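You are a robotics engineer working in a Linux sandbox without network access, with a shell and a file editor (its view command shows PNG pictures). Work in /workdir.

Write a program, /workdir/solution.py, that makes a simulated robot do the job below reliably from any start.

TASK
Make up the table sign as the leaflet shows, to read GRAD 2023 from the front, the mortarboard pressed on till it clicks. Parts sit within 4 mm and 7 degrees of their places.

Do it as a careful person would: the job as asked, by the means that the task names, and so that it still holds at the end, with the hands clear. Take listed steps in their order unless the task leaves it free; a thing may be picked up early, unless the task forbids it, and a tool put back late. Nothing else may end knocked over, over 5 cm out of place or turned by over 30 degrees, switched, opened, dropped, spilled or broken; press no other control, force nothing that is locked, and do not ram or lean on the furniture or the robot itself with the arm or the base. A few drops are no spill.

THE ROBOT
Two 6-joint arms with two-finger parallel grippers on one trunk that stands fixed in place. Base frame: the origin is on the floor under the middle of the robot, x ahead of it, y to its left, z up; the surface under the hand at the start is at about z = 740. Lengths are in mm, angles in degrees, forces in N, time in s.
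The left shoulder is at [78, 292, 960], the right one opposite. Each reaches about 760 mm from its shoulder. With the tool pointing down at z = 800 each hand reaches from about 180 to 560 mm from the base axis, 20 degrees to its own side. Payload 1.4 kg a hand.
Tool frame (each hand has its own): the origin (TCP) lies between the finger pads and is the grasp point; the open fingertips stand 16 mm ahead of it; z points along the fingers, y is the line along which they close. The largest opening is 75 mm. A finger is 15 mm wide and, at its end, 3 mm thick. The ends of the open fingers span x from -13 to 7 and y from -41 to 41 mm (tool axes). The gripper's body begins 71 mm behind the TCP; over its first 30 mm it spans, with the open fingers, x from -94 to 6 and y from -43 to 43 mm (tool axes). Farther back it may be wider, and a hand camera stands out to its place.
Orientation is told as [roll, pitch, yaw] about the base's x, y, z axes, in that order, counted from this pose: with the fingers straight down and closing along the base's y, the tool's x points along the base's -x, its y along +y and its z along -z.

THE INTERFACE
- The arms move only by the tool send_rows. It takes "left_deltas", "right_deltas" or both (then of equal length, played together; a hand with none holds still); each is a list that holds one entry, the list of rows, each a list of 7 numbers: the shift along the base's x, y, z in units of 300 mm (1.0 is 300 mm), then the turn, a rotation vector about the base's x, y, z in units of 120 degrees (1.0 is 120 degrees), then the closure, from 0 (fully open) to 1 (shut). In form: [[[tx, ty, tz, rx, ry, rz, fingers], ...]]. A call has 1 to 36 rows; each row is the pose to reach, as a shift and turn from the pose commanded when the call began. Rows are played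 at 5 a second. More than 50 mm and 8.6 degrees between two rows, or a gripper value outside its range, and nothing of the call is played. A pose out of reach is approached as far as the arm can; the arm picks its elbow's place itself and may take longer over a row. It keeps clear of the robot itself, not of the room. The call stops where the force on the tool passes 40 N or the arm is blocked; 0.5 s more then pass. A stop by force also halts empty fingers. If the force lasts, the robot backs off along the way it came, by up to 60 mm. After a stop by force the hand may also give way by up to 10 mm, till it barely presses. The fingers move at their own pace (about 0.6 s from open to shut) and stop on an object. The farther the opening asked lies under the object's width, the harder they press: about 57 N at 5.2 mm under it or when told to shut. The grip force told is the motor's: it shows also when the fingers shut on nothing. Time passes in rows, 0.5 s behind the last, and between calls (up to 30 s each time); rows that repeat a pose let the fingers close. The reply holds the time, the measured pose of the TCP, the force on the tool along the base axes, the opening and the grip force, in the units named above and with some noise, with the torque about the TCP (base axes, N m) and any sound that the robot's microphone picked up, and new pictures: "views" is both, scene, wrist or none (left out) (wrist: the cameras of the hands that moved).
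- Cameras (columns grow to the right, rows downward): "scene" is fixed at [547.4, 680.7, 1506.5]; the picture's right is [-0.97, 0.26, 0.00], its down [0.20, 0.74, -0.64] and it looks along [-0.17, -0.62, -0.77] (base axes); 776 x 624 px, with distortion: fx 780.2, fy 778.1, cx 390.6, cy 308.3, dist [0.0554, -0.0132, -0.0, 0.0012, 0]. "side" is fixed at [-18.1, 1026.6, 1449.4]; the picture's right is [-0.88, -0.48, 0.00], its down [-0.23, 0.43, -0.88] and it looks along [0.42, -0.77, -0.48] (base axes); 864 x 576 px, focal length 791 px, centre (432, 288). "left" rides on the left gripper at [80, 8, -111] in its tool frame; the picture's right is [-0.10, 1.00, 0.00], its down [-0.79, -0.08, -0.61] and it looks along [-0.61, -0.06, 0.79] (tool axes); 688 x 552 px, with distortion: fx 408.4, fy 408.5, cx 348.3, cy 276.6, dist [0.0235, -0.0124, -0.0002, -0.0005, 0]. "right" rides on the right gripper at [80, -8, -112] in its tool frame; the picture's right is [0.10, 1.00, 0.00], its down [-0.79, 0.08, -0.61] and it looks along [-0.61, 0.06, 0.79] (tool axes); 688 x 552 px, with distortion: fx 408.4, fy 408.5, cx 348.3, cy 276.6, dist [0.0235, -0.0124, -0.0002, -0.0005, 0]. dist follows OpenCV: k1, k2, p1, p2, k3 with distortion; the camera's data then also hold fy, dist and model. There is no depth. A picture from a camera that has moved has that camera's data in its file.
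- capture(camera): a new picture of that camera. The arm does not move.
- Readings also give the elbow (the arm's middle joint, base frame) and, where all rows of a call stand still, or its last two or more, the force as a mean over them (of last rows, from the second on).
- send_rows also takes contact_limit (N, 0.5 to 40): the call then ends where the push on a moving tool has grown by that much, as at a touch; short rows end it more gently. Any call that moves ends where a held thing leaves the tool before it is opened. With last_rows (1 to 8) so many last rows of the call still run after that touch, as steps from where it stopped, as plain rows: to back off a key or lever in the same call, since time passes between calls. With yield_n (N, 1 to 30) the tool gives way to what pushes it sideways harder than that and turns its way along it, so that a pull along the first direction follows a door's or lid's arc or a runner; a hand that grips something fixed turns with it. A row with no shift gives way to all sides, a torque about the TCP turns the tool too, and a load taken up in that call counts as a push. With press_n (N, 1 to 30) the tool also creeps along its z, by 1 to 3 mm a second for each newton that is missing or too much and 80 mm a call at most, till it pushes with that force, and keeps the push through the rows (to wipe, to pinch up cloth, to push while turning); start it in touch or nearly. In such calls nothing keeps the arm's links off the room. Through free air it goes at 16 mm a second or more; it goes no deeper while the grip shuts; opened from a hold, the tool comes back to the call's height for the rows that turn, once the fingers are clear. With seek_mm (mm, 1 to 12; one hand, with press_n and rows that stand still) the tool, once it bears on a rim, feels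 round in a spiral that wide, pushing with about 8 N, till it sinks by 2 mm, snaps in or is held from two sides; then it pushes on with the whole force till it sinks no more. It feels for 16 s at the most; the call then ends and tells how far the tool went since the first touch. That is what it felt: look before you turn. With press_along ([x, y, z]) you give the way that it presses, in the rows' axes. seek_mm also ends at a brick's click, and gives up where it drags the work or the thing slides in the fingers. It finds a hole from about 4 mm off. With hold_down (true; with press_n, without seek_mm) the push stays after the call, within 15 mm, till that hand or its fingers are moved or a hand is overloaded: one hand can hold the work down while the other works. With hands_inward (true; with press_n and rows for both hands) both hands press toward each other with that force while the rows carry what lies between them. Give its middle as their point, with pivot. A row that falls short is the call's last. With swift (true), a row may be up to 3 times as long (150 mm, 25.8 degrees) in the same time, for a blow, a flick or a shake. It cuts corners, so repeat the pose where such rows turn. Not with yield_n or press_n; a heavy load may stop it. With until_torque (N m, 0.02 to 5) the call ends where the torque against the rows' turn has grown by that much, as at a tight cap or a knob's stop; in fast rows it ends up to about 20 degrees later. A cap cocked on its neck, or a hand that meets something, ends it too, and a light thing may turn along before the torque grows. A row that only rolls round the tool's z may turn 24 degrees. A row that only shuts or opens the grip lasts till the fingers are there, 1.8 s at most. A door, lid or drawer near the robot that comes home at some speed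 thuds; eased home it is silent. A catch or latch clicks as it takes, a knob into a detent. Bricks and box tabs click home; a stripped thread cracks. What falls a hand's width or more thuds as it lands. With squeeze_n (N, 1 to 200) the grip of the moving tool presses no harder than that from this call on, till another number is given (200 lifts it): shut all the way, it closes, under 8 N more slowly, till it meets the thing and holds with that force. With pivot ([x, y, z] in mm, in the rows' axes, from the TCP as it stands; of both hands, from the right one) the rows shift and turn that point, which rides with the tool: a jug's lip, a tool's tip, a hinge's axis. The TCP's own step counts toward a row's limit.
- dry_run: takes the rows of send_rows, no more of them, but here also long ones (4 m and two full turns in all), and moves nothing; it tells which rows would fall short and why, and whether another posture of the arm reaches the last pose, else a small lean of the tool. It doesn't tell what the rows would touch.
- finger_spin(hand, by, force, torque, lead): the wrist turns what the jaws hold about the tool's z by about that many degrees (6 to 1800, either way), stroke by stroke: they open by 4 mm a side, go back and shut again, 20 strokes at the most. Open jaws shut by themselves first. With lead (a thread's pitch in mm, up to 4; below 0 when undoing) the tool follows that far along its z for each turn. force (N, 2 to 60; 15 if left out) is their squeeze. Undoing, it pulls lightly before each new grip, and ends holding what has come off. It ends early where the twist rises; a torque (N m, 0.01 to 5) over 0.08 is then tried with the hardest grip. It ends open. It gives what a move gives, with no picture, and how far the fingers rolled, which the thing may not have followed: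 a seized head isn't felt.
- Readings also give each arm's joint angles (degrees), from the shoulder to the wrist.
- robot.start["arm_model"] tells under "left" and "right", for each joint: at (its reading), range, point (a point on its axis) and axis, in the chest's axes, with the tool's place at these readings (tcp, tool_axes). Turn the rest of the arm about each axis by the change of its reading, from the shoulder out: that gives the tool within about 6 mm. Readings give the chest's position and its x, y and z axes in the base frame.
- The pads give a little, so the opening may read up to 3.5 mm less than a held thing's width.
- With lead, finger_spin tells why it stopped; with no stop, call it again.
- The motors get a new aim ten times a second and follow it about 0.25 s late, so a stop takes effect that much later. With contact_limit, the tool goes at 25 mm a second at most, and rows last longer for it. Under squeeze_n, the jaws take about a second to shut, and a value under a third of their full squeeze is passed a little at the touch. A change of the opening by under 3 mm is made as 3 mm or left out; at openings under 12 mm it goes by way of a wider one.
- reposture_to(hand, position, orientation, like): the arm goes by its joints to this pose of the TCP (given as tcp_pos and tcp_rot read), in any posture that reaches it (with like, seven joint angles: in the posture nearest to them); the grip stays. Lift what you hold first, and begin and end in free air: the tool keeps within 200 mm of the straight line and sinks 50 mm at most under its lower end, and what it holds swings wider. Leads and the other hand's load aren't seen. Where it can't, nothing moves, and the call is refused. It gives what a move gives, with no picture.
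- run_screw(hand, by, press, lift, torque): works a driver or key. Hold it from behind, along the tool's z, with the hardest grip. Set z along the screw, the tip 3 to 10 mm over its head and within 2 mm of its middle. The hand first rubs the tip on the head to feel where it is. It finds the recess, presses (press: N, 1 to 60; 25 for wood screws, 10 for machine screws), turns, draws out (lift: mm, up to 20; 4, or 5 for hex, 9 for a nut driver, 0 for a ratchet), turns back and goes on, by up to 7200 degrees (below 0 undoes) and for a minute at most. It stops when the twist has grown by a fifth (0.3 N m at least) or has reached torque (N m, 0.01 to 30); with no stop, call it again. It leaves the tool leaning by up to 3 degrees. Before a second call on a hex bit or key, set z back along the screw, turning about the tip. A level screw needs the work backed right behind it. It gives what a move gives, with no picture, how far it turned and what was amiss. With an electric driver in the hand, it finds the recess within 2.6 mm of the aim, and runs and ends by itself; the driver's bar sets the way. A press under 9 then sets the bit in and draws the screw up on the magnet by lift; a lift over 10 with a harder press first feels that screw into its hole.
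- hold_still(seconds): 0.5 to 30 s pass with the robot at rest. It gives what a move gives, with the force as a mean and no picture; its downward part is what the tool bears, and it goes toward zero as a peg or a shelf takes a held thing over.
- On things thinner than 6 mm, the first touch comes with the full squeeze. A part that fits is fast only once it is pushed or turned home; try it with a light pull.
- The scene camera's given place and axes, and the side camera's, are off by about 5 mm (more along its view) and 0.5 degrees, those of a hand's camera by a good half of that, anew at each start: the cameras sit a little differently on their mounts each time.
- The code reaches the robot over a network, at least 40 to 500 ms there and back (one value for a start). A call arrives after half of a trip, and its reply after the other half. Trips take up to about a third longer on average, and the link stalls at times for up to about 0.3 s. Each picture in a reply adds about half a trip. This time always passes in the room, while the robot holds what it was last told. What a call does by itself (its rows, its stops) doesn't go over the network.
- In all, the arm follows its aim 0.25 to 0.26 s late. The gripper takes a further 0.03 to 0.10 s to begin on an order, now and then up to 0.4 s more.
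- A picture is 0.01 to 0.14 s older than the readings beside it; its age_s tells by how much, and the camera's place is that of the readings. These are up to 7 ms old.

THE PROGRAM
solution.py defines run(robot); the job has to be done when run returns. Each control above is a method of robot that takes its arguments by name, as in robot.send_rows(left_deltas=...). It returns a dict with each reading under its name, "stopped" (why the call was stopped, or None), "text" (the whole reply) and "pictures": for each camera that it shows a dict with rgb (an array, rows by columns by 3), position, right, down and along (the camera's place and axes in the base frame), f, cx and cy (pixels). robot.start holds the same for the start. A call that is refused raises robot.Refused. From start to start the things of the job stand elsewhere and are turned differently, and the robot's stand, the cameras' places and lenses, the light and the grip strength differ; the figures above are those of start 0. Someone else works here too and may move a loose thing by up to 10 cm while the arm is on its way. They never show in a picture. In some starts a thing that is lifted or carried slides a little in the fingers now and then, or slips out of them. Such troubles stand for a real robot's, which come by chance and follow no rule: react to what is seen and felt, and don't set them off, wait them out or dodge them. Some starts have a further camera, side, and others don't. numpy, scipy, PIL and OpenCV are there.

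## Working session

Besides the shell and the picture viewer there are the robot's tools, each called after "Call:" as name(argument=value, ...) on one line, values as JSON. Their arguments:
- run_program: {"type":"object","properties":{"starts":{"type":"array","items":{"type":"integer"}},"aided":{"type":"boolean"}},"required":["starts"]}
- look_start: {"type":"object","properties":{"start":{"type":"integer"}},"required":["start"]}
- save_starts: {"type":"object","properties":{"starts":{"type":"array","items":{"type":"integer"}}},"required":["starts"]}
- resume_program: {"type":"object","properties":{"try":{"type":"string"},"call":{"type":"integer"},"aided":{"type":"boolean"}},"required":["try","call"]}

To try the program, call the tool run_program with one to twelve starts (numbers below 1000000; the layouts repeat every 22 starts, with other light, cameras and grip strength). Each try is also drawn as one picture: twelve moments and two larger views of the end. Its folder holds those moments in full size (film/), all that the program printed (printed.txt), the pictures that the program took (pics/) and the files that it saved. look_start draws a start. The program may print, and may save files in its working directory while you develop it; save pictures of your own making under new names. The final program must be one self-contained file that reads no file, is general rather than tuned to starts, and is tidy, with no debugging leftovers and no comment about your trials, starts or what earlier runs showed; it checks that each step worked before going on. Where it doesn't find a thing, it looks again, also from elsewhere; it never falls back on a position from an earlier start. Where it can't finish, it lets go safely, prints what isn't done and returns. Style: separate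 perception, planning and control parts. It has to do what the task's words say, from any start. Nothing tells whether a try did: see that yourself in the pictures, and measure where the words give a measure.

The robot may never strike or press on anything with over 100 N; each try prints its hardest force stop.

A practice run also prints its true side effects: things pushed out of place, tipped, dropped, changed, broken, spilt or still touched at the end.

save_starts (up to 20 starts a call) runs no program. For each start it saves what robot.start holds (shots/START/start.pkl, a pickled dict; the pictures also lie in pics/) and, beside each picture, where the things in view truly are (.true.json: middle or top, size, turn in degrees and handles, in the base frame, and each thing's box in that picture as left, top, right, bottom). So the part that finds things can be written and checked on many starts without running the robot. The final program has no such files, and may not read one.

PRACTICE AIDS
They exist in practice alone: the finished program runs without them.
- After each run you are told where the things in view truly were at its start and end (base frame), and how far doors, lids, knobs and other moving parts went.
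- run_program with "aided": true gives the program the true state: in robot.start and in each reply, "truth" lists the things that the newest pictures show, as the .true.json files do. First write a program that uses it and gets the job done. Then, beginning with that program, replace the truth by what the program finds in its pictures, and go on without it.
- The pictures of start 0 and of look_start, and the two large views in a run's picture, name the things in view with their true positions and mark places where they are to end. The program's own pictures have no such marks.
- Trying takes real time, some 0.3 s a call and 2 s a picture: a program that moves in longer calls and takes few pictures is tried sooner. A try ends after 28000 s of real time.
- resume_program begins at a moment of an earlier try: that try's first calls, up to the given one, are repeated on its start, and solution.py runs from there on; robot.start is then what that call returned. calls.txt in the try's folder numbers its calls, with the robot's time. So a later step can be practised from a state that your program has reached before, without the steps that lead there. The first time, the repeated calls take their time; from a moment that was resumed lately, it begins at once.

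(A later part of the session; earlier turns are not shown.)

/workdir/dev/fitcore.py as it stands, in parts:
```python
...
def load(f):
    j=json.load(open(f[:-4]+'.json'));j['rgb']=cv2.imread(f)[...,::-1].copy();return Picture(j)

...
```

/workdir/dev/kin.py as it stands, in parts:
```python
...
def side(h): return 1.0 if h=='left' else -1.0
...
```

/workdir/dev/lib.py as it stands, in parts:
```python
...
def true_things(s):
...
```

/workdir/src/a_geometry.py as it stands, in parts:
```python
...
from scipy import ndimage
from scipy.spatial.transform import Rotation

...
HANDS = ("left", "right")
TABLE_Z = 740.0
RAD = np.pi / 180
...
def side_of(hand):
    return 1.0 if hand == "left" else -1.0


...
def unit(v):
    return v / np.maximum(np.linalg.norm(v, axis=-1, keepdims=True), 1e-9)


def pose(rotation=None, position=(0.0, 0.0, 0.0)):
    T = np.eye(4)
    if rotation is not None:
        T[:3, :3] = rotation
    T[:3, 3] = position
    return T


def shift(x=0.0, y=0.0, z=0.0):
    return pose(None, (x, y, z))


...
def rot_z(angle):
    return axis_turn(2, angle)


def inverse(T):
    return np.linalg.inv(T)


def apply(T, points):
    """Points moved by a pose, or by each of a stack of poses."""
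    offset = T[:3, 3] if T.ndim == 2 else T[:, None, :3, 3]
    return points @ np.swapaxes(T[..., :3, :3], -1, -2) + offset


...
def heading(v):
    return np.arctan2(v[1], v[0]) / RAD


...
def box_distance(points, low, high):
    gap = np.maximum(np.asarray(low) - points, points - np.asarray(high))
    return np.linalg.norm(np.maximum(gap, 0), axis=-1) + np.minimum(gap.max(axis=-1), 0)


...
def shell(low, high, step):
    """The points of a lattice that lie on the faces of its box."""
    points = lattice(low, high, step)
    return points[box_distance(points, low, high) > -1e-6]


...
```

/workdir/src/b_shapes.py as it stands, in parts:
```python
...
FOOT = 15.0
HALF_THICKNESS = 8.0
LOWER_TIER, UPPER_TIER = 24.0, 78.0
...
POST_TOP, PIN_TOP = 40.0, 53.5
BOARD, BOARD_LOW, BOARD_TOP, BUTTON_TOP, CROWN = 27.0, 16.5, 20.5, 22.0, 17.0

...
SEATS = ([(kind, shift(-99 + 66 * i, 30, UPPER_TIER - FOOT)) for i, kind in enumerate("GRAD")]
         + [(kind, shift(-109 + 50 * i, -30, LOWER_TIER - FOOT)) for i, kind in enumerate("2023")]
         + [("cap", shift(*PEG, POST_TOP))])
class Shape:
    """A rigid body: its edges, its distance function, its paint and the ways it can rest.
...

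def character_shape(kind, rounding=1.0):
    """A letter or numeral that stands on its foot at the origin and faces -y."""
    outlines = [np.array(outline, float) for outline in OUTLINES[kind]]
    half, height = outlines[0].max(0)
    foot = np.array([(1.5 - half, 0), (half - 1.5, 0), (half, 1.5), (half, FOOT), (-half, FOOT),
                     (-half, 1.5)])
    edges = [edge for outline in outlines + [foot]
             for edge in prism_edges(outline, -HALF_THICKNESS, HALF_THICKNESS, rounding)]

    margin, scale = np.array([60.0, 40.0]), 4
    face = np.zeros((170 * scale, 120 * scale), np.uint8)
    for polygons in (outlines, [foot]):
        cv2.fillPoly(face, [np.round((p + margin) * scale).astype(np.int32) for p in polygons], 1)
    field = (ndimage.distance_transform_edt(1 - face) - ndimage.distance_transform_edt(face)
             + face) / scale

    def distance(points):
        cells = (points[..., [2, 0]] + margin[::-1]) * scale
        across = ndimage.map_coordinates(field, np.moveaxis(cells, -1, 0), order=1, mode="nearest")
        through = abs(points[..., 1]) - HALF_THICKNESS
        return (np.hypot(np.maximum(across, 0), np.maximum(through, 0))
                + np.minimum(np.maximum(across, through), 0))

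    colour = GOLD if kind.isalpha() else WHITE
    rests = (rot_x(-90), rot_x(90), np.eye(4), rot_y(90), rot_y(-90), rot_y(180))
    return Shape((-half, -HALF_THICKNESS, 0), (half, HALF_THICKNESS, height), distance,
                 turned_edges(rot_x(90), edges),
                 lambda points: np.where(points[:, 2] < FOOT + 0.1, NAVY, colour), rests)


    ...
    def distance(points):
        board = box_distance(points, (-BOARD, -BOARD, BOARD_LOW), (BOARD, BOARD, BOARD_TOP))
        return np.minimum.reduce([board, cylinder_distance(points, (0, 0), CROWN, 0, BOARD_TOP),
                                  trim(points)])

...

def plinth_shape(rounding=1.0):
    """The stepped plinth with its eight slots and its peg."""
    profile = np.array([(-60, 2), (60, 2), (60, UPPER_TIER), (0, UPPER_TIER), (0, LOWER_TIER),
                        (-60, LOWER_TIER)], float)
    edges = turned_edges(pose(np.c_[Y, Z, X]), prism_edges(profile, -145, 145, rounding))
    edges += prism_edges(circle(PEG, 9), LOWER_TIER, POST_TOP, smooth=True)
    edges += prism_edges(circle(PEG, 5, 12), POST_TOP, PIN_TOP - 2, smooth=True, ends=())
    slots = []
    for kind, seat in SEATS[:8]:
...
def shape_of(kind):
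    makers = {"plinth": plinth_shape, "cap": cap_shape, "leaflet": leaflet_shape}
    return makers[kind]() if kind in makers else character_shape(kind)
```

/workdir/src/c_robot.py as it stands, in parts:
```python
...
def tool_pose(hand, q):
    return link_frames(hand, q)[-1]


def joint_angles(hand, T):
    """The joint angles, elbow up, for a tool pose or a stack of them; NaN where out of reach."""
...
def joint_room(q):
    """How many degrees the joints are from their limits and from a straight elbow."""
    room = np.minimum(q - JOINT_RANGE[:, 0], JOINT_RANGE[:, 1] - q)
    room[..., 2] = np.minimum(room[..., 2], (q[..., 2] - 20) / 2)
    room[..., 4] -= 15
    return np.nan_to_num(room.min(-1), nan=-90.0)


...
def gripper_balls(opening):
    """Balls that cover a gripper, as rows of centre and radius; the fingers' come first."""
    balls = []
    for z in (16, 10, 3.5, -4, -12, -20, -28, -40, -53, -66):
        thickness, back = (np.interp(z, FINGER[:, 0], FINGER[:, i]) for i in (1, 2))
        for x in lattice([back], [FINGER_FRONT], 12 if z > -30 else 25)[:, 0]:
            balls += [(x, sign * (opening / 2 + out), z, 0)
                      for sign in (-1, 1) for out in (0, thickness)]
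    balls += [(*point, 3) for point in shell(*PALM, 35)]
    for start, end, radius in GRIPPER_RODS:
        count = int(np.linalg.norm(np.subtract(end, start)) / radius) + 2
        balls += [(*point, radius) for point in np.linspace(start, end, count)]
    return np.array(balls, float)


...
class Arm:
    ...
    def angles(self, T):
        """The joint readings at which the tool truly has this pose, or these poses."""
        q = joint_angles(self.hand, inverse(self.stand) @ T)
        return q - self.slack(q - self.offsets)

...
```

```bash
cd /workdir; cat dev/t_find.py dev/t_cal.py dev/explore.py dev/exlib.py dev/mont.py; cat dev/find.txt | cut -c1-220 | head -60; ls runs shots/0 shots/0/pics
```

```text
exec(open('/workdir/dev/lib.py').read())
ims=[]
for s in map(int,sys.argv[1:]):
    st=pickle.load(open(f'shots/{s}/start.pkl','rb'));t0=time.time()
    w=World(st);pics=[w.develop(c,st['pictures'][c]) for c in ('scene','side','left','right') if c in st['pictures']]
    w.find_leaflet(pics);t1=time.time()
    for p in pics:
        seen=w.follow(p);w.search(p)
    tr=true_things(s);msg=''
    for t in w.things:
        if not t.known: msg+=f' {t.kind}:-';continue
        e=min([(np.linalg.norm(t.middle-apply(T,t.shape.centre)),apart(t.pose,T)[1]) for k,T in tr if k==t.kind] or [(-1,-1)])
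        msg+=f' {t.kind}:{e[0]:.0f}/{e[1]:.0f}'+('!!!' if e[0]>12 or e[1]>8 else '')+('m'*t.misses)
    print(s,f'{t1-t0:.1f} {time.time()-t1:.1f}s',w.leaflet.known,msg,flush=True)
    if len(sys.argv)<4: ims+=[draw(w,p,1) for p in pics]
if ims: mont(ims,'dev/m.png',2 if len(ims)<5 else 4,1 if len(ims)<5 else 0.6)
exec(open('/workdir/dev/lib.py').read())
out=[]
for s in (0,2,4):
    st,log=pickle.load(open(f'runs/008_start{s}/cal.pkl','rb'))
    w=World(st);pics=[w.develop(c,st['pictures'][c]) for c in ('scene','side','left','right') if c in st['pictures']]
    w.find_leaflet(pics)
    for p in pics: w.follow(p);w.search(p)
    for h,q,sg,r in log:
        t0=time.time();w.take(r);w.arms[h].play=-sg*np.array([.15,.05,0,0,0,0]);p=w.develop(h,r['pictures'][h]);before=w.arms[h].pose
        seen=w.follow(p,[w.plinth]);w.search(p)
        if False in seen.values(): print(s,h[0],difference(w.arms[h].pose,before).round(1),''.join(t.kind[0]+('' if v else '!') for t,v in seen.items()),round(time.time()-t0,2))
        out.append((s,h,r['pictures'][h],w.cameras[h].pose,p.screen,[(t.kind,t.pose,[(b.kind,b.pose) for b in w.things if b is not t]) for t in w.things if t in seen]))
    print([ (a.offsets,a.flex,difference(a.base,shift(450,0,740))) for a in w.arms.values()])
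    tr=true_things(s);print([min([(np.linalg.norm(t.middle-apply(T,t.shape.centre)).round(1)) for k,T in tr if k==t.kind]).item() for t in w.things if t.known])
pickle.dump(out,open('/tmp/views.pkl','wb'))
def run(robot):
    rng=np.random.default_rng(int(abs(robot.start['left_tcp_pos'][1])))
    st={'r':robot.start};cmd={};log=[]
    def eul(T): return [float(x) for x in Rot.from_matrix(T[:3,:3]@DOWN).as_euler('xyz',degrees=True)]
    def send(h,Ts,g,**kw):
        for k in range(0,len(Ts),36):
            b=cmd[h];part=Ts[k:k+36]
            rows=[[float(x) for x in list((t[:3,3]-b[:3,3])/300)+list(np.degrees(Rot.from_matrix(t[:3,:3]@b[:3,:3].T).as_rotvec())/120)+[g]] for t in part]
            kk=dict(kw) if k+36>=len(Ts) else {}
            st['r']=robot.send_rows(**{h+'_deltas':[rows]},**kk);cmd[h]=part[-1]
    def path(h,q0,q1):
        n=1
        while True:
            Ts=[fk(h,q0+(q1-q0)*i/n) for i in range(n+1)]
            if all(np.linalg.norm(a[:3,3]-b[:3,3])<45 and np.degrees(Rot.from_matrix(b[:3,:3]@a[:3,:3].T).magnitude())<8 for a,b in zip(Ts,Ts[1:])): return Ts[1:]
            n+=1
    pts=np.array([[0,0,16],[0,40,16],[0,-40,16],[-94,60,-50],[-94,-60,-50],[95,0,-110],[-44,0,-200],[10,60,-55],[10,-60,-55]])
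    def low(T): return (pts@T[:3,:3].T+T[:3,3])[:,2].min()
    def far(T): return (pts@T[:3,:3].T+T[:3,3])[:,0].max()
    park={h:tool([300,450*side(h),1010],0,10) for h in ('left','right')}
    for h in park:
        st['r']=robot.reposture_to(hand=h,position=[float(x) for x in park[h][:3,3]],orientation=eul(park[h]));cmd[h]=park[h]
    P=np.array([t['centre'] for t in robot.start['truth'] if 'plinth' in t['name']][0])
    for h in park:
        q=ik(h,park[h]);n=0
        for it in range(200000):
            T=tool([rng.uniform(280,620),rng.uniform(-250,250),rng.uniform(850,1000)],rng.uniform(-100,100),rng.uniform(-10,70),rng.uniform(-50,50))
            c=T[:3,:3].T@(P-T[:3,3])-[80,0,-111];d=c@[-0.61,0,0.79];v=c@[-0.79,0,-0.61]
            if not(150<d<360 and abs(c[1])<0.35*d and -0.55<v/d<-0.12): continue
            q1=ik(h,T,6)
            if q1 is None or low(T)<850 or far(T)>660: continue
            s=rng.choice([-1,1],6);Ts=path(h,q,q1-2.5*s)
            if min(low(t) for t in Ts)<840 or max(far(t) for t in Ts)>680: continue
            Ts+=[Ts[-1]]*2+path(h,q1-2.5*s,q1-1.2*s)+[T]*4
            g=[0,0.3,0.55,0.79,0,1][n%6]
            send(h,Ts,g,views='wrist');q=q1;n+=1
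            log.append((h,q1,s,st['r']))
            for t in st['r'].get('truth',[]):
                if 'plinth' in t['name']: P=np.array(t['centre'])
            if st['r']['stopped']: print('stopped',st['r']['stopped'])
            if n==26: break
        up=cmd[h].copy();
        st['r']=robot.reposture_to(hand=h,position=[float(x) for x in park[h][:3,3]],orientation=eul(park[h]));cmd[h]=park[h]
    pickle.dump((robot.start,log),open('cal.pkl','wb'))
import pickle
def q_of(r,h): return np.delete(np.array(r[h+'_joint angles']),2)
class Ex:
    def __init__(s,robot): s.robot=robot;s.r=robot.start;s.n=0;s.g={'left':0,'right':0};s.log=[]
    def go(s,h,T,g=None,views='none',step=1.0,**kw):
        if g is not None: s.g[h]=g
        T0=read_pose(s.r,h);q0=q_of(s.r,h);q1=ik(h,T)
        if q1 is None: print('unreachable',ik_all(h,T));return
        n=max(1,int(np.ceil(abs(q1-q0).max()/(5*step))))
        while True:
            Ts=[T0]+[fk(h,q0+(q1-q0)*(i+1)/n) for i in range(n)]
            ok=all(np.linalg.norm(a[:3,3]-b[:3,3])<45*step and np.degrees(Rot.from_matrix(b[:3,:3]@a[:3,:3].T).magnitude())<8 for a,b in zip(Ts,Ts[1:]))
            if ok:break
            n+=1
        for k in range(0,n,34):
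            base=Ts[k];rows=[]
            for t in Ts[k+1:k+35]:
                rows.append(list((t[:3,3]-base[:3,3])/300)+list(np.degrees(Rot.from_matrix(t[:3,:3]@base[:3,:3].T).as_rotvec())/120)+[s.g[h]])
            rows.append(rows[-1])
            s.r=s.robot.send_rows(**{h+'_deltas':[[[float(x) for x in r] for r in rows]]},views=views,**kw)
        T1=read_pose(s.r,h)
        print(h,'err',(T1[:3,3]-T[:3,3]).round(1),np.degrees(Rot.from_matrix(T1[:3,:3]@T[:3,:3].T).as_rotvec()).round(1),'q',q_of(s.r,h),'F',s.r[h+'_force'],s.r['stopped'],s.r['clock'])
    def snap(s,c):
        r=s.robot.capture(camera=c);s.log.append((c,dict(s.r,pictures=None),r));return r
    def save(s): pickle.dump(s.log,open('log.pkl','wb'))
def tool(p,yaw=0,pitch=0,roll=0): return pose(rz(yaw)@ry(-pitch)@rx(roll)@DOWN,p)
import sys,cv2,numpy as np
def mont(ims,out,cols=3,scale=1.0,rot=False):
    ims=[cv2.imread(f) if isinstance(f,str) else f for f in ims]
    if rot: ims=[i[::-1,::-1] for i in ims]
    h=max(i.shape[0] for i in ims);w=max(i.shape[1] for i in ims)
    ims=[np.pad(i,((0,h-i.shape[0]),(0,w-i.shape[1]),(0,0))) for i in ims]
    while len(ims)%cols: ims.append(np.zeros_like(ims[0]))
    m=np.vstack([np.hstack(ims[i:i+cols]) for i in range(0,len(ims),cols)])
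    if scale!=1: m=cv2.resize(m,None,fx=scale,fy=scale,interpolation=cv2.INTER_AREA if scale<1 else cv2.INTER_CUBIC)
    cv2.imwrite(out,m)
if __name__=='__main__':
    mont(sys.argv[5:],sys.argv[1],int(sys.argv[2]),float(sys.argv[3]),sys.argv[4]=='r')
1 0.8 5.1s True  plinth:4/0 G:5/0 R:4/0 A:4/0 D:4/1 2:4/0 0:4/0 2:4/1 3:5/0 cap:4/0
2 0.6 8.7s True  plinth:2/0 G:- R:3/0 A:- D:3/0 2:2/1 0:2/0 2:3/0 3:2/0 cap:2/0
3 0.6 4.7s True  plinth:6/0 G:5/0 R:6/0 A:5/0 D:7/1 2:5/0 0:154/12!!! 2:- 3:5/0 cap:5/0
4 0.5 4.0s True  plinth:6/0 G:5/0 R:6/0 A:5/0 D:5/0 2:6/0 0:5/0 2:6/0 3:6/1 cap:3/0
5 0.6 8.7s True  plinth:6/0 G:6/0 R:6/1 A:- D:6/0 2:6/0m 0:6/0 2:7/0 3:7/1 cap:6/1
6 0.6 4.4s True  plinth:5/0 G:5/0 R:5/0 A:5/0 D:4/1 2:4/0 0:4/0 2:4/1 3:4/0 cap:5/0
7 0.6 4.2s True  plinth:8/0 G:9/0 R:8/0 A:8/0 D:8/0 2:8/0 0:8/1 2:8/1 3:8/0 cap:8/0
8 0.6 2.7s True  plinth:5/0 G:5/1 R:6/0 A:5/1 D:7/0 2:6/0 0:6/0 2:5/0 3:6/0 cap:5/1
9 0.6 5.3s True  plinth:8/3 G:7/0m R:7/0 A:7/0 D:7/0 2:6/1m 0:6/0 2:6/0 3:6/0 cap:32/4!!!
10 0.6 3.7s True  plinth:3/0 G:3/0 R:3/0 A:3/0 D:3/0 2:3/0 0:3/0 2:3/0 3:2/0 cap:-
11 0.6 6.8s True  plinth:4/1 G:4/0 R:3/0 A:4/0 D:2/0 2:3/1 0:2/1 2:4/0 3:4/0 cap:2/0
12 0.6 3.6s True  plinth:5/0 G:4/1 R:5/0 A:4/0 D:4/0 2:5/0 0:4/0 2:4/0 3:5/0 cap:2/0
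13 0.6 6.1s True  plinth:2/0 G:2/0 R:3/0 A:2/0 D:3/0 2:2/0 0:3/0 2:3/0 3:2/0 cap:3/0
14 0.6 5.1s True  plinth:1/0 G:1/0 R:1/0 A:1/0 D:2/0 2:1/0 0:0/0 2:1/1 3:1/0 cap:1/0
15 0.6 4.1s True  plinth:5/0 G:6/0m R:5/1 A:5/0m D:4/0 2:6/0 0:6/0 2:5/0 3:6/1m cap:-
16 0.6 6.0s True  plinth:3/0 G:3/0m R:3/0 A:3/0 D:3/0 2:4/1mm 0:3/0 2:10/0 3:3/0m cap:8/1
17 0.6 4.6s True  plinth:3/0 G:3/0 R:3/0 A:3/0 D:3/0 2:2/0 0:3/0 2:2/0 3:2/0 cap:3/0
18 0.5 3.6s True  plinth:10/0 G:13/0!!! R:9/1 A:11/0 D:8/0 2:12/1!!! 0:7/0 2:9/0 3:12/1 cap:11/1m
19 0.6 6.1s True  plinth:2/0 G:2/0 R:1/0 A:1/1 D:2/0 2:1/0 0:1/0 2:1/0 3:1/0 cap:3/0
20 0.6 3.5s True  plinth:1/0 G:1/1 R:1/0 A:0/0 D:1/0 2:1/0 0:2/0 2:1/0 3:0/1 cap:1/1
21 0.5 4.2s True  plinth:2/0 G:2/1m R:3/1 A:3/0m D:4/1 2:2/0m 0:3/0 2:3/0 3:1/1m cap:1/1
22 0.5 4.4s True  plinth:4/0 G:5/0 R:4/0 A:4/0 D:5/0 2:5/0 0:4/0 2:5/0 3:4/0 cap:5/0
23 0.6 4.2s True  plinth:1/0 G:2/0 R:2/0 A:1/0 D:2/1 2:1/1 0:1/0 2:1/0 3:1/1 cap:2/90!!!
24 0.5 6.9s True  plinth:5/0 G:6/0 R:4/0 A:6/1 D:4/0 2:3/0 0:4/1 2:5/0 3:5/1 cap:6/0
25 0.5 4.5s True  plinth:3/0 G:3/0 R:3/0 A:2/0 D:4/1 2:2/0 0:4/0m 2:2/0 3:2/1 cap:4/0
26 0.6 4.4s True  plinth:4/0m G:3/1 R:4/0 A:3/0 D:3/0 2:3/1 0:3/1 2:4/0 3:4/0 cap:1/0
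27 0.6 5.0s True  plinth:4/0 G:3/0 R:3/1 A:3/0 D:3/1 2:3/1 0:3/0 2:4/0 3:4/1 cap:3/1
28 0.5 3.8s True  plinth:1/0 G:0/0 R:1/0 A:0/0 D:2/1 2:1/0 0:1/0 2:1/1 3:1/0 cap:1/0
29 0.5 3.7s True  plinth:2/0 G:4/1 R:3/0m A:3/0 D:3/0 2:2/0m 0:2/0m 2:3/1 3:4/0 cap:6/0
30 0.5 4.2s True  plinth:4/0 G:3/0 R:4/0 A:4/0 D:5/0 2:3/0 0:4/0 2:4/0 3:3/0 cap:2/1
31 0.5 5.3s True  plinth:8/0 G:9/0m R:9/0 A:9/0 D:9/1 2:9/0 0:8/0 2:8/0m 3:8/0m cap:9/0m
32 0.6 3.1s True  plinth:5/0 G:4/0 R:5/0 A:5/0 D:5/0 2:4/0 0:5/1 2:4/0 3:4/0 cap:4/1
33 0.5 8.7s True  plinth:6/0 G:5/0 R:6/0 A:6/1 D:6/1 2:5/0 0:5/1 2:5/0 3:4/0 cap:-
34 0.5 6.7s True  plinth:5/0 G:4/0 R:5/1 A:5/0 D:5/0 2:4/0 0:4/1 2:4/0 3:4/0 cap:4/0m
35 0.6 4.0s True  plinth:26/4!!! G:2/0 R:4/0m A:3/0 D:4/1 2:4/0m 0:4/0 2:4/0m 3:3/0m cap:2/1m
36 0.5 5.1s True  plinth:7/0 G:7/1m R:8/0 A:7/0 D:7/0 2:7/0m 0:8/0 2:8/0 3:7/0 cap:5/1m
37 0.6 7.5s True  plinth:7/0 G:8/0m R:7/0 A:7/0m D:6/0 2:7/0 0:6/0 2:7/2 3:7/0m cap:9/180!!!m
38 0.6 2.9s True  plinth:6/0 G:5/0 R:7/0 A:6/0 D:7/0 2:7/1 0:8/0 2:6/0 3:6/1 cap:5/0
39 0.6 14.9s True  plinth:2/0 G:2/0 R:1/0 A:- D:3/1 2:2/0 0:1/0 2:1/0 3:3/0 cap:-
runs:
002_start1
004_start0
005_start0
006_start1
007_start1
008_start0
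008_start2
008_start4

shots/0:
pics
start.pkl

shots/0/pics:
000_left.json
000_left.png
000_left.true.json
000_right.json
000_right.png
000_right.true.json
000_scene.json
000_scene.png
000_scene.true.json
000_side.json
000_side.png
000_side.true.json
```

View /workdir/start0/pics/000_scene.png

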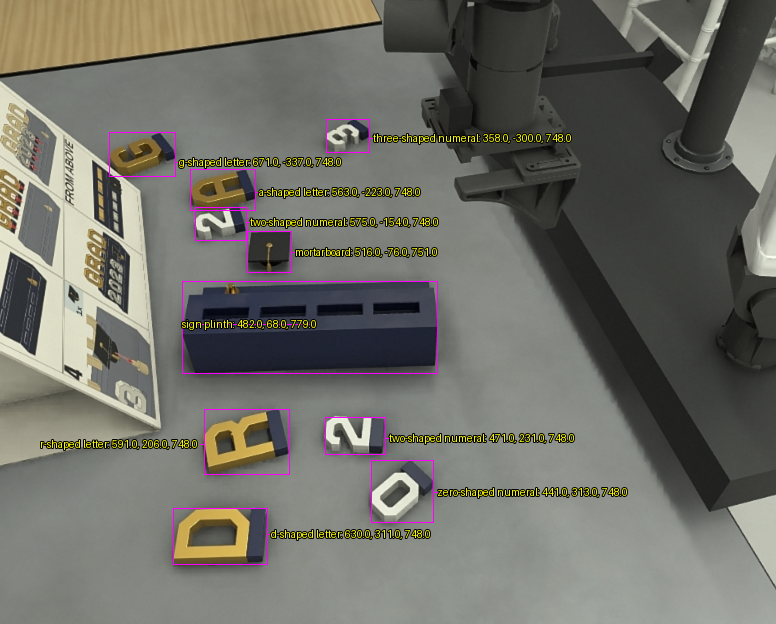

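View /workdir/start0/pics/000_side.png

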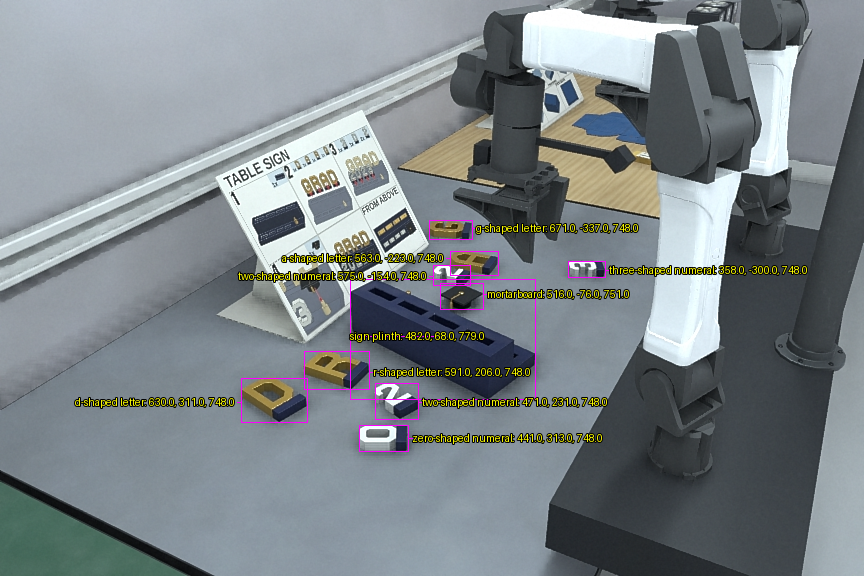

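```bash
cd /workdir; sed -i 's/CROWN = 27.0, 16.5, 20.5, 22.0, 17.0/CROWN = 27.0, 16.5, 20.5, 22.0, 18.0/; s/def character_shape(kind, rounding=1.0)/def character_shape(kind, rounding=0.3)/; s/def plinth_shape(rounding=1.0)/def plinth_shape(rounding=0.6)/' src/b_shapes.py
cat > src/f_space.py <<'EOF'


# ======================================================================================
# Planning: room to move
# ======================================================================================

FAR = 60.0
TRANSIT_GAP = 22.0
PARKED = np.array([-20.0, -5.0, 100.0, 78.0, 90.0, -20.0])

Load = collections.namedtuple("Load", "shape local")


def block(low, high):
    return Shape(low, high, lambda points: box_distance(points, low, high)), np.eye(4)


# The table, the robot's stand and the wall.
FIXTURES = [block((-900, -1500, 0), (1500, 1500, TABLE_Z)),
            block((-900, -520, 0), (140, 520, 1020)),
            block((950, -1500, 0), (1500, 1500, 2500))]


def gaps_to(bodies, points, radii=0.0):
    """For each stack of balls, how far it is from the nearest of the bodies, up to FAR."""
    radii = np.broadcast_to(radii, points.shape[:-1])
    gaps = np.full(len(points), FAR)
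    lows, highs = points.min(1), points.max(1)
    for shape, T in bodies:
        corners = apply(T, shell(shape.low, shape.high, np.inf if False else 1e9))
        reach = FAR + radii.max()
        near = ((lows < corners.max(0) + reach) & (highs > corners.min(0) - reach)).all(1)
        local = apply(inverse(T), points[near])
        gap = box_distance(local, shape.low, shape.high) - radii[near]
        close = gap < FAR / 2
        gap[close] = shape.distance(local[close]) - radii[near][close]
        gaps[near] = np.minimum(gaps[near], gap.min(1))
    return gaps


def gripper_gaps(bodies, tools, opening):
    """The clearance of a gripper at a stack of poses; its rear is given a wider berth."""
    balls = gripper_balls(round(opening))
    berth = 0.05 * np.linalg.norm(balls[:, [0, 2]] - (0, 16), axis=1)
    return gaps_to(bodies, apply(tools, balls[:, :3]), balls[:, 3] + berth)


class Space:
    """The room that an arm has among some bodies, with its opening and what it holds."""

    def __init__(self, arm, bodies, opening, load=None):
        self.arm, self.bodies, self.opening, self.load = arm, bodies + FIXTURES, opening, load

    def gaps(self, qs):
        """The clearance at each row of joint readings."""
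        frames = self.arm.frames(qs)
        elbow, end, wrist = frames[1:4, :, :3, 3]
        links = np.stack([0.5 * elbow + 0.5 * end, 0.25 * elbow + 0.75 * end, end, wrist], 1)
        gaps = np.minimum(gripper_gaps(self.bodies, frames[-1], self.opening),
                          gaps_to(self.bodies, links, 55.0))
        if self.load is not None:
            hull = apply(frames[-1] @ self.load.local, self.load.shape.hull)
            gaps = np.minimum(gaps, gaps_to(self.bodies, hull))
        return gaps

    def raised(self, q):
        """Readings that hold the tool higher than q does, and nearer the shoulder."""
        T = self.arm.frames(q)[-1]
        inward = unit((60, 300 * side_of(self.arm.hand), T[2, 3]) - T[:3, 3])
        moves = [shift(*(up * Z + back * inward)) @ T
                 for up, back in ((50, 0), (110, 0), (110, 60), (180, 60), (0, 80))]
        qs = self.arm.angles(np.array(moves + [T @ shift(z=-70)]))
        return list(qs[joint_room(qs) > 2])

    def route(self, goal, random):
        """Joint readings to pass, in straight legs, from here to the goal; None if barred."""
        start = self.arm.q
        ends = np.array([start, goal])
        end_gaps = self.gaps(ends)
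        end_points = self.arm.frames(ends)[-1][:, :3, 3]

        def is_free(a, b):
            qs = np.linspace(a, b, int(abs(b - a).max() / 2.5) + 2)
            away = np.linalg.norm(self.arm.frames(qs)[-1][:, None, :3, 3] - end_points, axis=-1)
            needed = np.minimum(TRANSIT_GAP, (0.8 * end_gaps - 1 + 0.25 * away).min(1))
            return np.all(self.gaps(qs) >= needed)

        vias = self.raised(start) + self.raised(goal) + self.raised((start + goal) / 2) + [PARKED]
        for extra in (0, 25, 60):
            drawn = (random.uniform(np.minimum(start, goal) - 25, np.maximum(start, goal) + 25,
                                    (4 * extra + 1, 6)))
            drawn = drawn[(joint_room(drawn) > 5) & (self.gaps(drawn) > TRANSIT_GAP)][:extra]
            route = shortest_route([start, goal] + vias + list(drawn), is_free)
            if route is not None:
                return route
        return None


def shortest_route(nodes, is_free):
    """The shortest way from the first node to the second, testing legs only as they are needed."""
    nodes = np.array(nodes)
    lengths = np.linalg.norm((nodes[:, None] - nodes) * (1, 1, 1, 0.6, 0.6, 0.3), axis=-1) + 10
    tested = set()
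    for _ in range(150):
        before = csgraph.dijkstra(lengths, indices=0, return_predecessors=True)[1]
        if before[1] < 0:
            break
        chain = [1]
        while chain[0] != 0:
            chain.insert(0, before[chain[0]])
        for leg in set(zip(chain, chain[1:])) - tested:
            if not is_free(*nodes[list(leg)]):
                lengths[leg] = lengths[leg[::-1]] = 0
                break
            tested.add(leg)
        else:
            return nodes[chain[1:]]
    return None


# ======================================================================================
# Planning: ways to take hold
# ======================================================================================

TIP_HEIGHT = 3.0

# The tool's pose in the thing's frame, the width that it grips, the opening with which it comes
# and goes, and a cost.
Grasp = collections.namedtuple("Grasp", "local width opening cost")


def jaws(point, closing, outward, width, gapes, cost=0.0, pad=9.0):
    """The grasps, either way round, that pinch a point from the outward side."""
    return [Grasp(pose(np.c_[np.cross(outward, y), y, -outward], point + pad * outward), width,
                  min(width + gape, FULL_OPENING), cost + 3.0 * i)
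            for y in (closing, -closing) for i, gape in enumerate(gapes)]


def leaning(axis, toward, angle):
    return axis * np.cos(angle * RAD) + toward * np.sin(angle * RAD)


@functools.lru_cache(None)
def seating_grasps(kind):
    """The grasps with which a part can be set in its seat."""
    if kind == "cap":
        middle = Z * (BOARD_LOW + BOARD_TOP) / 2
        return [grasp for lean in range(-50, 51, 10) for grasp in
                jaws(middle, X, leaning(Z, Y, lean), 2 * BOARD, (21, 10), abs(lean) / 8, pad=5.0)]
    top = Z * (shape_of(kind).high[2] - 9)
    return [grasp for lean in range(-40, 41, 10) for grasp in
            jaws(top, Y, leaning(Z, X, lean), 2 * HALF_THICKNESS, (14,), abs(lean) / 5, pad=0.0)]


@functools.lru_cache(None)
def picking_grasps(kind):
    """The grasps with which a part can be taken from the table, however it rests."""
    grasps = list(seating_grasps(kind))
    if kind == "cap":
        return grasps + [grasp for lean in range(-40, 41, 20) for grasp in
                         jaws(Z * 9, X, leaning(-Z, Y, lean), 2 * CROWN, (21, 10), 5.0)]
    half, _, height = shape_of(kind).high
    for face, lean in itertools.product((-Y, Y), range(-50, 51, 10)):
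        depth = TIP_HEIGHT - HALF_THICKNESS + 7 * (np.cos(lean * RAD) + abs(np.sin(lean * RAD)))
        for z, cost in ((FOOT / 2 + 1, 0.0), (height - 0.75 * half, 6.0)):
            grasps += jaws(z * Z + depth * face, X, leaning(face, -Z, lean), 2 * half, (22, 10),
                           cost + abs(lean - 20) / 15)
    for angle in range(50, 311, 20):
        foot = np.array([(half - 10) * np.sin(angle * RAD), 0, FOOT / 2 + 1])
        grasps += jaws(foot, Y, leaning(Z, X, angle), 2 * HALF_THICKNESS, (20,), 3.0, pad=5.0)
    return grasps


@functools.lru_cache(None)
def sliding_grasps():
    """The grasps by which the plinth is slid: across its upper tier, or between two slots."""
    grasps = []
    for lean in range(-45, 46, 15):
        for x in range(-120, 121, 40):
            grasps += jaws(np.array([x, 30, UPPER_TIER - 14]), Y, leaning(Z, X, lean), 60.0, (15,),
                           abs(x) / 20)
        for x in (-66, 0, 66) if abs(lean) >= 30 else ():
            grasps += jaws(np.array([x, 30, UPPER_TIER + 3.5]), X, leaning(Z, Y, lean), 13.4, (24,),
                           6 + abs(x) / 10)
    return grasps
EOF
sed -i 's/^from scipy.spatial.transform import Rotation/from scipy.sparse import csgraph\nfrom scipy.spatial.transform import Rotation/' src/a_geometry.py
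sed -i 's/np.inf if False else 1e9/1e9/' src/f_space.py
cat > dev/t_map.py <<'EOF'
exec(open('/workdir/dev/lib.py').read())
print(tool_pose('left',PARKED))
P0=shift(0,0,740)
ok=[]
for i,(kind,seat) in enumerate(SEATS):
    bodies=[(shape_of('plinth'),P0)]+[(shape_of(k),P0@s) for k,s in SEATS[:i]]+FIXTURES[:1]
    gs=[g for g in seating_grasps(kind) if gripper_gaps(bodies,np.array([P0@seat@shift(z=z)@g.local for z in (0,20,40)]),g.opening).min()>3]
    ok.append(gs);print(kind,len(gs),[(round(np.degrees(np.arcsin(g.local[2,0])))) for g in gs])
def merit(Ps,hands=HANDS):
    out=np.zeros((len(Ps),9,2))
    for i,(kind,seat) in enumerate(SEATS):
        for j,h in enumerate(HANDS):
            m=[]
            for g in ok[i]:
                r=np.minimum(*[joint_room(joint_angles(h,Ps@seat@shift(z=z)@g.local)) for z in (0,50)])
                m.append(np.where(r>5,np.minimum(r,20)-g.cost,-9))
            out[:,i,j]=np.max(m,0)
    return out
for yaw in (-90,-60,-30,0,30,60,90,120,150,180,210,240):
    xs=np.arange(330,661,30);row=''
    for y in (-60,0,60):
        Ps=np.array([shift(x,y,740)@rot_z(yaw) for x in xs]);m=merit(Ps)
        row+=' '.join(f'{v:3.0f}' if v>-9 else '  .' for v in m.max(2).min(1))+' | '
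    print(f'{yaw:4d}',row)
for s in range(22):
    T=[T for k,T in true_things(s) if k=='plinth'][0];m=merit(T[None])[0]
    print(s,T[:2,3].round(),round(heading(T[:,0])),'L',m[:,0].round().astype(int),'R',m[:,1].round().astype(int))
EOF
python3 dev/t_map.py
```

```text
[[  -0.99   -0.      0.11  275.24]
 [   0.      1.      0.04  394.36]
 [  -0.11    0.04   -0.99 1017.87]
 [   0.      0.      0.      1.  ]]
G 18 [-40, 40, -30, 30, -20, 20, -10, 10, 0, 0, 10, -10, 20, -20, 30, -30, 40, -40]
R 16 [-40, -30, -20, 20, -10, 10, 0, 0, 10, -10, 20, -20, 30, -30, 40, -40]
A 15 [-30, -20, 20, -10, 10, 0, 0, 10, -10, 20, -20, 30, -30, 40, -40]
D 15 [-30, -20, 20, -10, 10, 0, 0, 10, -10, 20, -20, 30, -30, 40, -40]
2 0 []
0 0 []
2 0 []
3 0 []
cap 9 [50, -50, 40, -40, 30, 20, 10, 0, -10]Traceback (most recent call last):
  File "/workdir/dev/t_map.py", line 22, in <module>
    Ps=np.array([shift(x,y,740)@rot_z(yaw) for x in xs]);m=merit(Ps)
                                                           ~~~~~^^^^
  File "/workdir/dev/t_map.py", line 17, in merit
    out[:,i,j]=np.max(m,0)
               ~~~~~~^^^^^
    return _wrapreduction(a, np.maximum, 'max', axis, None, out,
                          keepdims=keepdims, initial=initial, where=where)
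    return ufunc.reduce(obj, axis, dtype, out, **passkwargs)
           ~~~~~~~~~~~~^^^^^^^^^^^^^^^^^^^^^^^^^^^^^^^^^^^^^
ValueError: zero-size array to reduction operation maximum which has no identity
```

```bash
cd /workdir; sed -i 's/balls += \[(\*point, 3) for point in shell(\*PALM, 35)\]/balls += [(*point, 0) for point in shell(*PALM, 26)]/' src/c_robot.py; sed -i 's/berth = 0.05 \*/berth = 0.03 */' src/f_space.py; python3 dev/t_map.py
```

```text
[[  -0.99   -0.      0.11  275.24]
 [   0.      1.      0.04  394.36]
 [  -0.11    0.04   -0.99 1017.87]
 [   0.      0.      0.      1.  ]]
G 18 [-40, 40, -30, 30, -20, 20, -10, 10, 0, 0, 10, -10, 20, -20, 30, -30, 40, -40]
R 18 [-40, 40, -30, 30, -20, 20, -10, 10, 0, 0, 10, -10, 20, -20, 30, -30, 40, -40]
A 16 [-40, -30, -20, 20, -10, 10, 0, 0, 10, -10, 20, -20, 30, -30, 40, -40]
D 16 [-40, -30, -20, 20, -10, 10, 0, 0, 10, -10, 20, -20, 30, -30, 40, -40]
2 9 [-30, -20, -10, 10, 0, 0, -10, -20, -30]
0 8 [-30, -20, -10, 0, 0, -10, -20, -30]
2 8 [-30, -20, -10, 0, 0, -10, -20, -30]
3 8 [-30, -20, -10, 0, 0, -10, -20, -30]
cap 10 [50, -50, 40, -40, 30, -30, 20, 10, 0, -10]
 -90  13  13  13  13  12   7   2   .   .   .   .   . |  13  13  13  13  12   8   3   .   .   .   .   . |  13  13  13  13  12   7   .   .   .   .   .   . | 
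 -60  13  13  11   6   .   .   .   .   .   .   .   . |  13  13  12  12   4   .   .   .   .   .   .   . |  16  15  14  12  12   5   .   .   .   .   .   . | 
 -30  13  13  13  12   8   .   .   .   .   .   .   . |  13  13  12  12   9  -0   .   .   .   .   .   . |  16  13  13  13  12  11   1   .   .   .   .   . | 
   0  13  13  13  12  11   2   .   .   .   .   .   . |  13  13  13  12   8   2   .   .   .   .   .   . |  16  13  12  11   3   .   .   .   .   .   .   . | 
  30  16  14   3   .   .   .   .   .   .   .   .   . |  16   9   .   .   .   .   .   .   .   .   .   . |  16  16  11   .   .   .   .   .   .   .   .   . | 
  60  16  14   5   .   .   .   .   .   .   .   .   . |  17  16  15   8   .   .   .   .   .   .   .   . |  17  17  16  16   6   .   .   .   .   .   .   . | 
  90  17  17  16  16   8   .   .   .   .   .   .   . |  17  17  17  16  14   9   .   .   .   .   .   . |  17  17  17  16  14   8   .   .   .   .   .   . | 
 120  17  17  17  16  12  -1   .   .   .   .   .   . |  17  17  15  12   .   .   .   .   .   .   .   . |  17  16  14  14   9   .   .   .   .   .   .   . | 
 150  17  17  16  14   8   .   .   .   .   .   .   . |  16  16  14  10   .   .   .   .   .   .   .   . |  16  16  14  13  12   2   .   .   .   .   .   . | 
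 180  17  16  14  14   8   .   .   .   .   .   .   . |  16  15  14  12   8   .   .   .   .   .   .   . |  16  15  14  12  12   6   .   .   .   .   .   . | 
 210  16  16  14  14  12   2   .   .   .   .   .   . |  14  14  12  12   9  -0   .   .   .   .   .   . |  16  16  14  12   8   .   .   .   .   .   .   . | 
 240  16  15  14  12  12   5   .   .   .   .   .   . |  14  14  12  12   4   .   .   .   .   .   .   . |  17  15  11   6   .   .   .   .   .   .   .   . | 
0 [482.  68.] -13 L [18 16 14 12 20 19 16 14 -9] R [ 7 -1 -9 -9 17 14 12  2  9]
1 [450.  -1.] 180 L [ 0 12 14 16  8 14 16 18 13] R [12 14 16 18 -9 10 14 16 16]
2 [516.  48.] -89 L [10  8 -9 -9 20 18 16 14 12] R [-9 -9 -9  5 -9 -9  4 13 13]
3 [ 525. -116.] -172 L [-9 -9 -9 -9 -9 -9 -9 -9 13] R [ 8 14 16 18 -9 12 15 18 17]
4 [372. -19.] -152 L [ 9 13  8  6 18 20 20 20 13] R [14 16 18 20 14 16 18 20 17]
5 [474.   8.] 170 L [-9 12 14 16 -9 14 16 18 13] R [ 6 12 16 16 -9 -9 10 14 14]
6 [400. -64.] 9 L [16 16 14 12 18 15 13  6 -9] R [18 18 16 14 20 20 20 18 15]
7 [ 440. -111.] 171 L [-9 -9  9 12 -9 -9 13 15 13] R [14 16 18 20 14 16 18 20 17]
8 [647. -50.] -82 L [-9 -9 -9 -9 -9 -9 -9 -9 -9] R [-9 -9 -9 -9 -9 -9 -9 -9 12]
9 [572. -80.] -93 L [-9 -9 -9 -9 -9 -9 -9 -9 -9] R [-9 -9 -9 -9 -9 -9  7 12 13]
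10 [449. -90.] 175 L [-9 -9 10 13 -9  1 14 16 13] R [14 16 18 18 13 16 18 20 17]
11 [574.  11.] -104 L [-9 -9 -9 -9 -9 -9 -9 -9 12] R [-9 -9 -9 -3 -9 -9 -9  9 13]
12 [511.   3.] 0 L [16 14 12 -9 18 15 12 -9 -9] R [14 12  1 -9 19 17 14 10 -9]
13 [590. -83.] 93 L [-9 -9 -9 -9 -9 -9 -9 -9 -9] R [-9 -2 -9 -9 -9 -9 -9 -9 -9]
14 [463. -34.] -171 L [-9  0 11 13 -9 12 15 18 13] R [12 14 16 18 -9 14 16 18 17]
15 [573. -66.] -79 L [-9 -9 -9 -9 13  2 -9 -9 -9] R [-9 -9 -9 -9 -9 -9 -9 -9 13]
16 [507. -79.] 93 L [-9 -9 10 13 -9 -9 -9 -9 -9] R [14 15 13 11 15 12  7  2 -9]
17 [515.  66.] -179 L [-9 12 14 16 -9 14 16 18 13] R [-9 -2 12 14 -9 -9 -9  0 -9]
18 [602. -90.] -87 L [-9 -9 -9 -9 -9 -9 -9 -9 -9] R [-9 -9 -9 -9 -9 -9 -9 -9 13]
19 [590. -41.] 116 L [-9 -9  4 12 -9 -9 -9 -9 -9] R [-9 -9 -9 -9 -9 -9 -9 -9 -9]
20 [461.  -9.] 150 L [ 1 12 16 18 -9 13 16 18 17] R [12 14 14 15 -9  0  7 13  8]
21 [ 582. -107.] -65 L [-1 -9 -9 -9 13 -9 -9 -9 -9] R [-9 -9 -9 -9 -9 -9 -9 -9 13]
```

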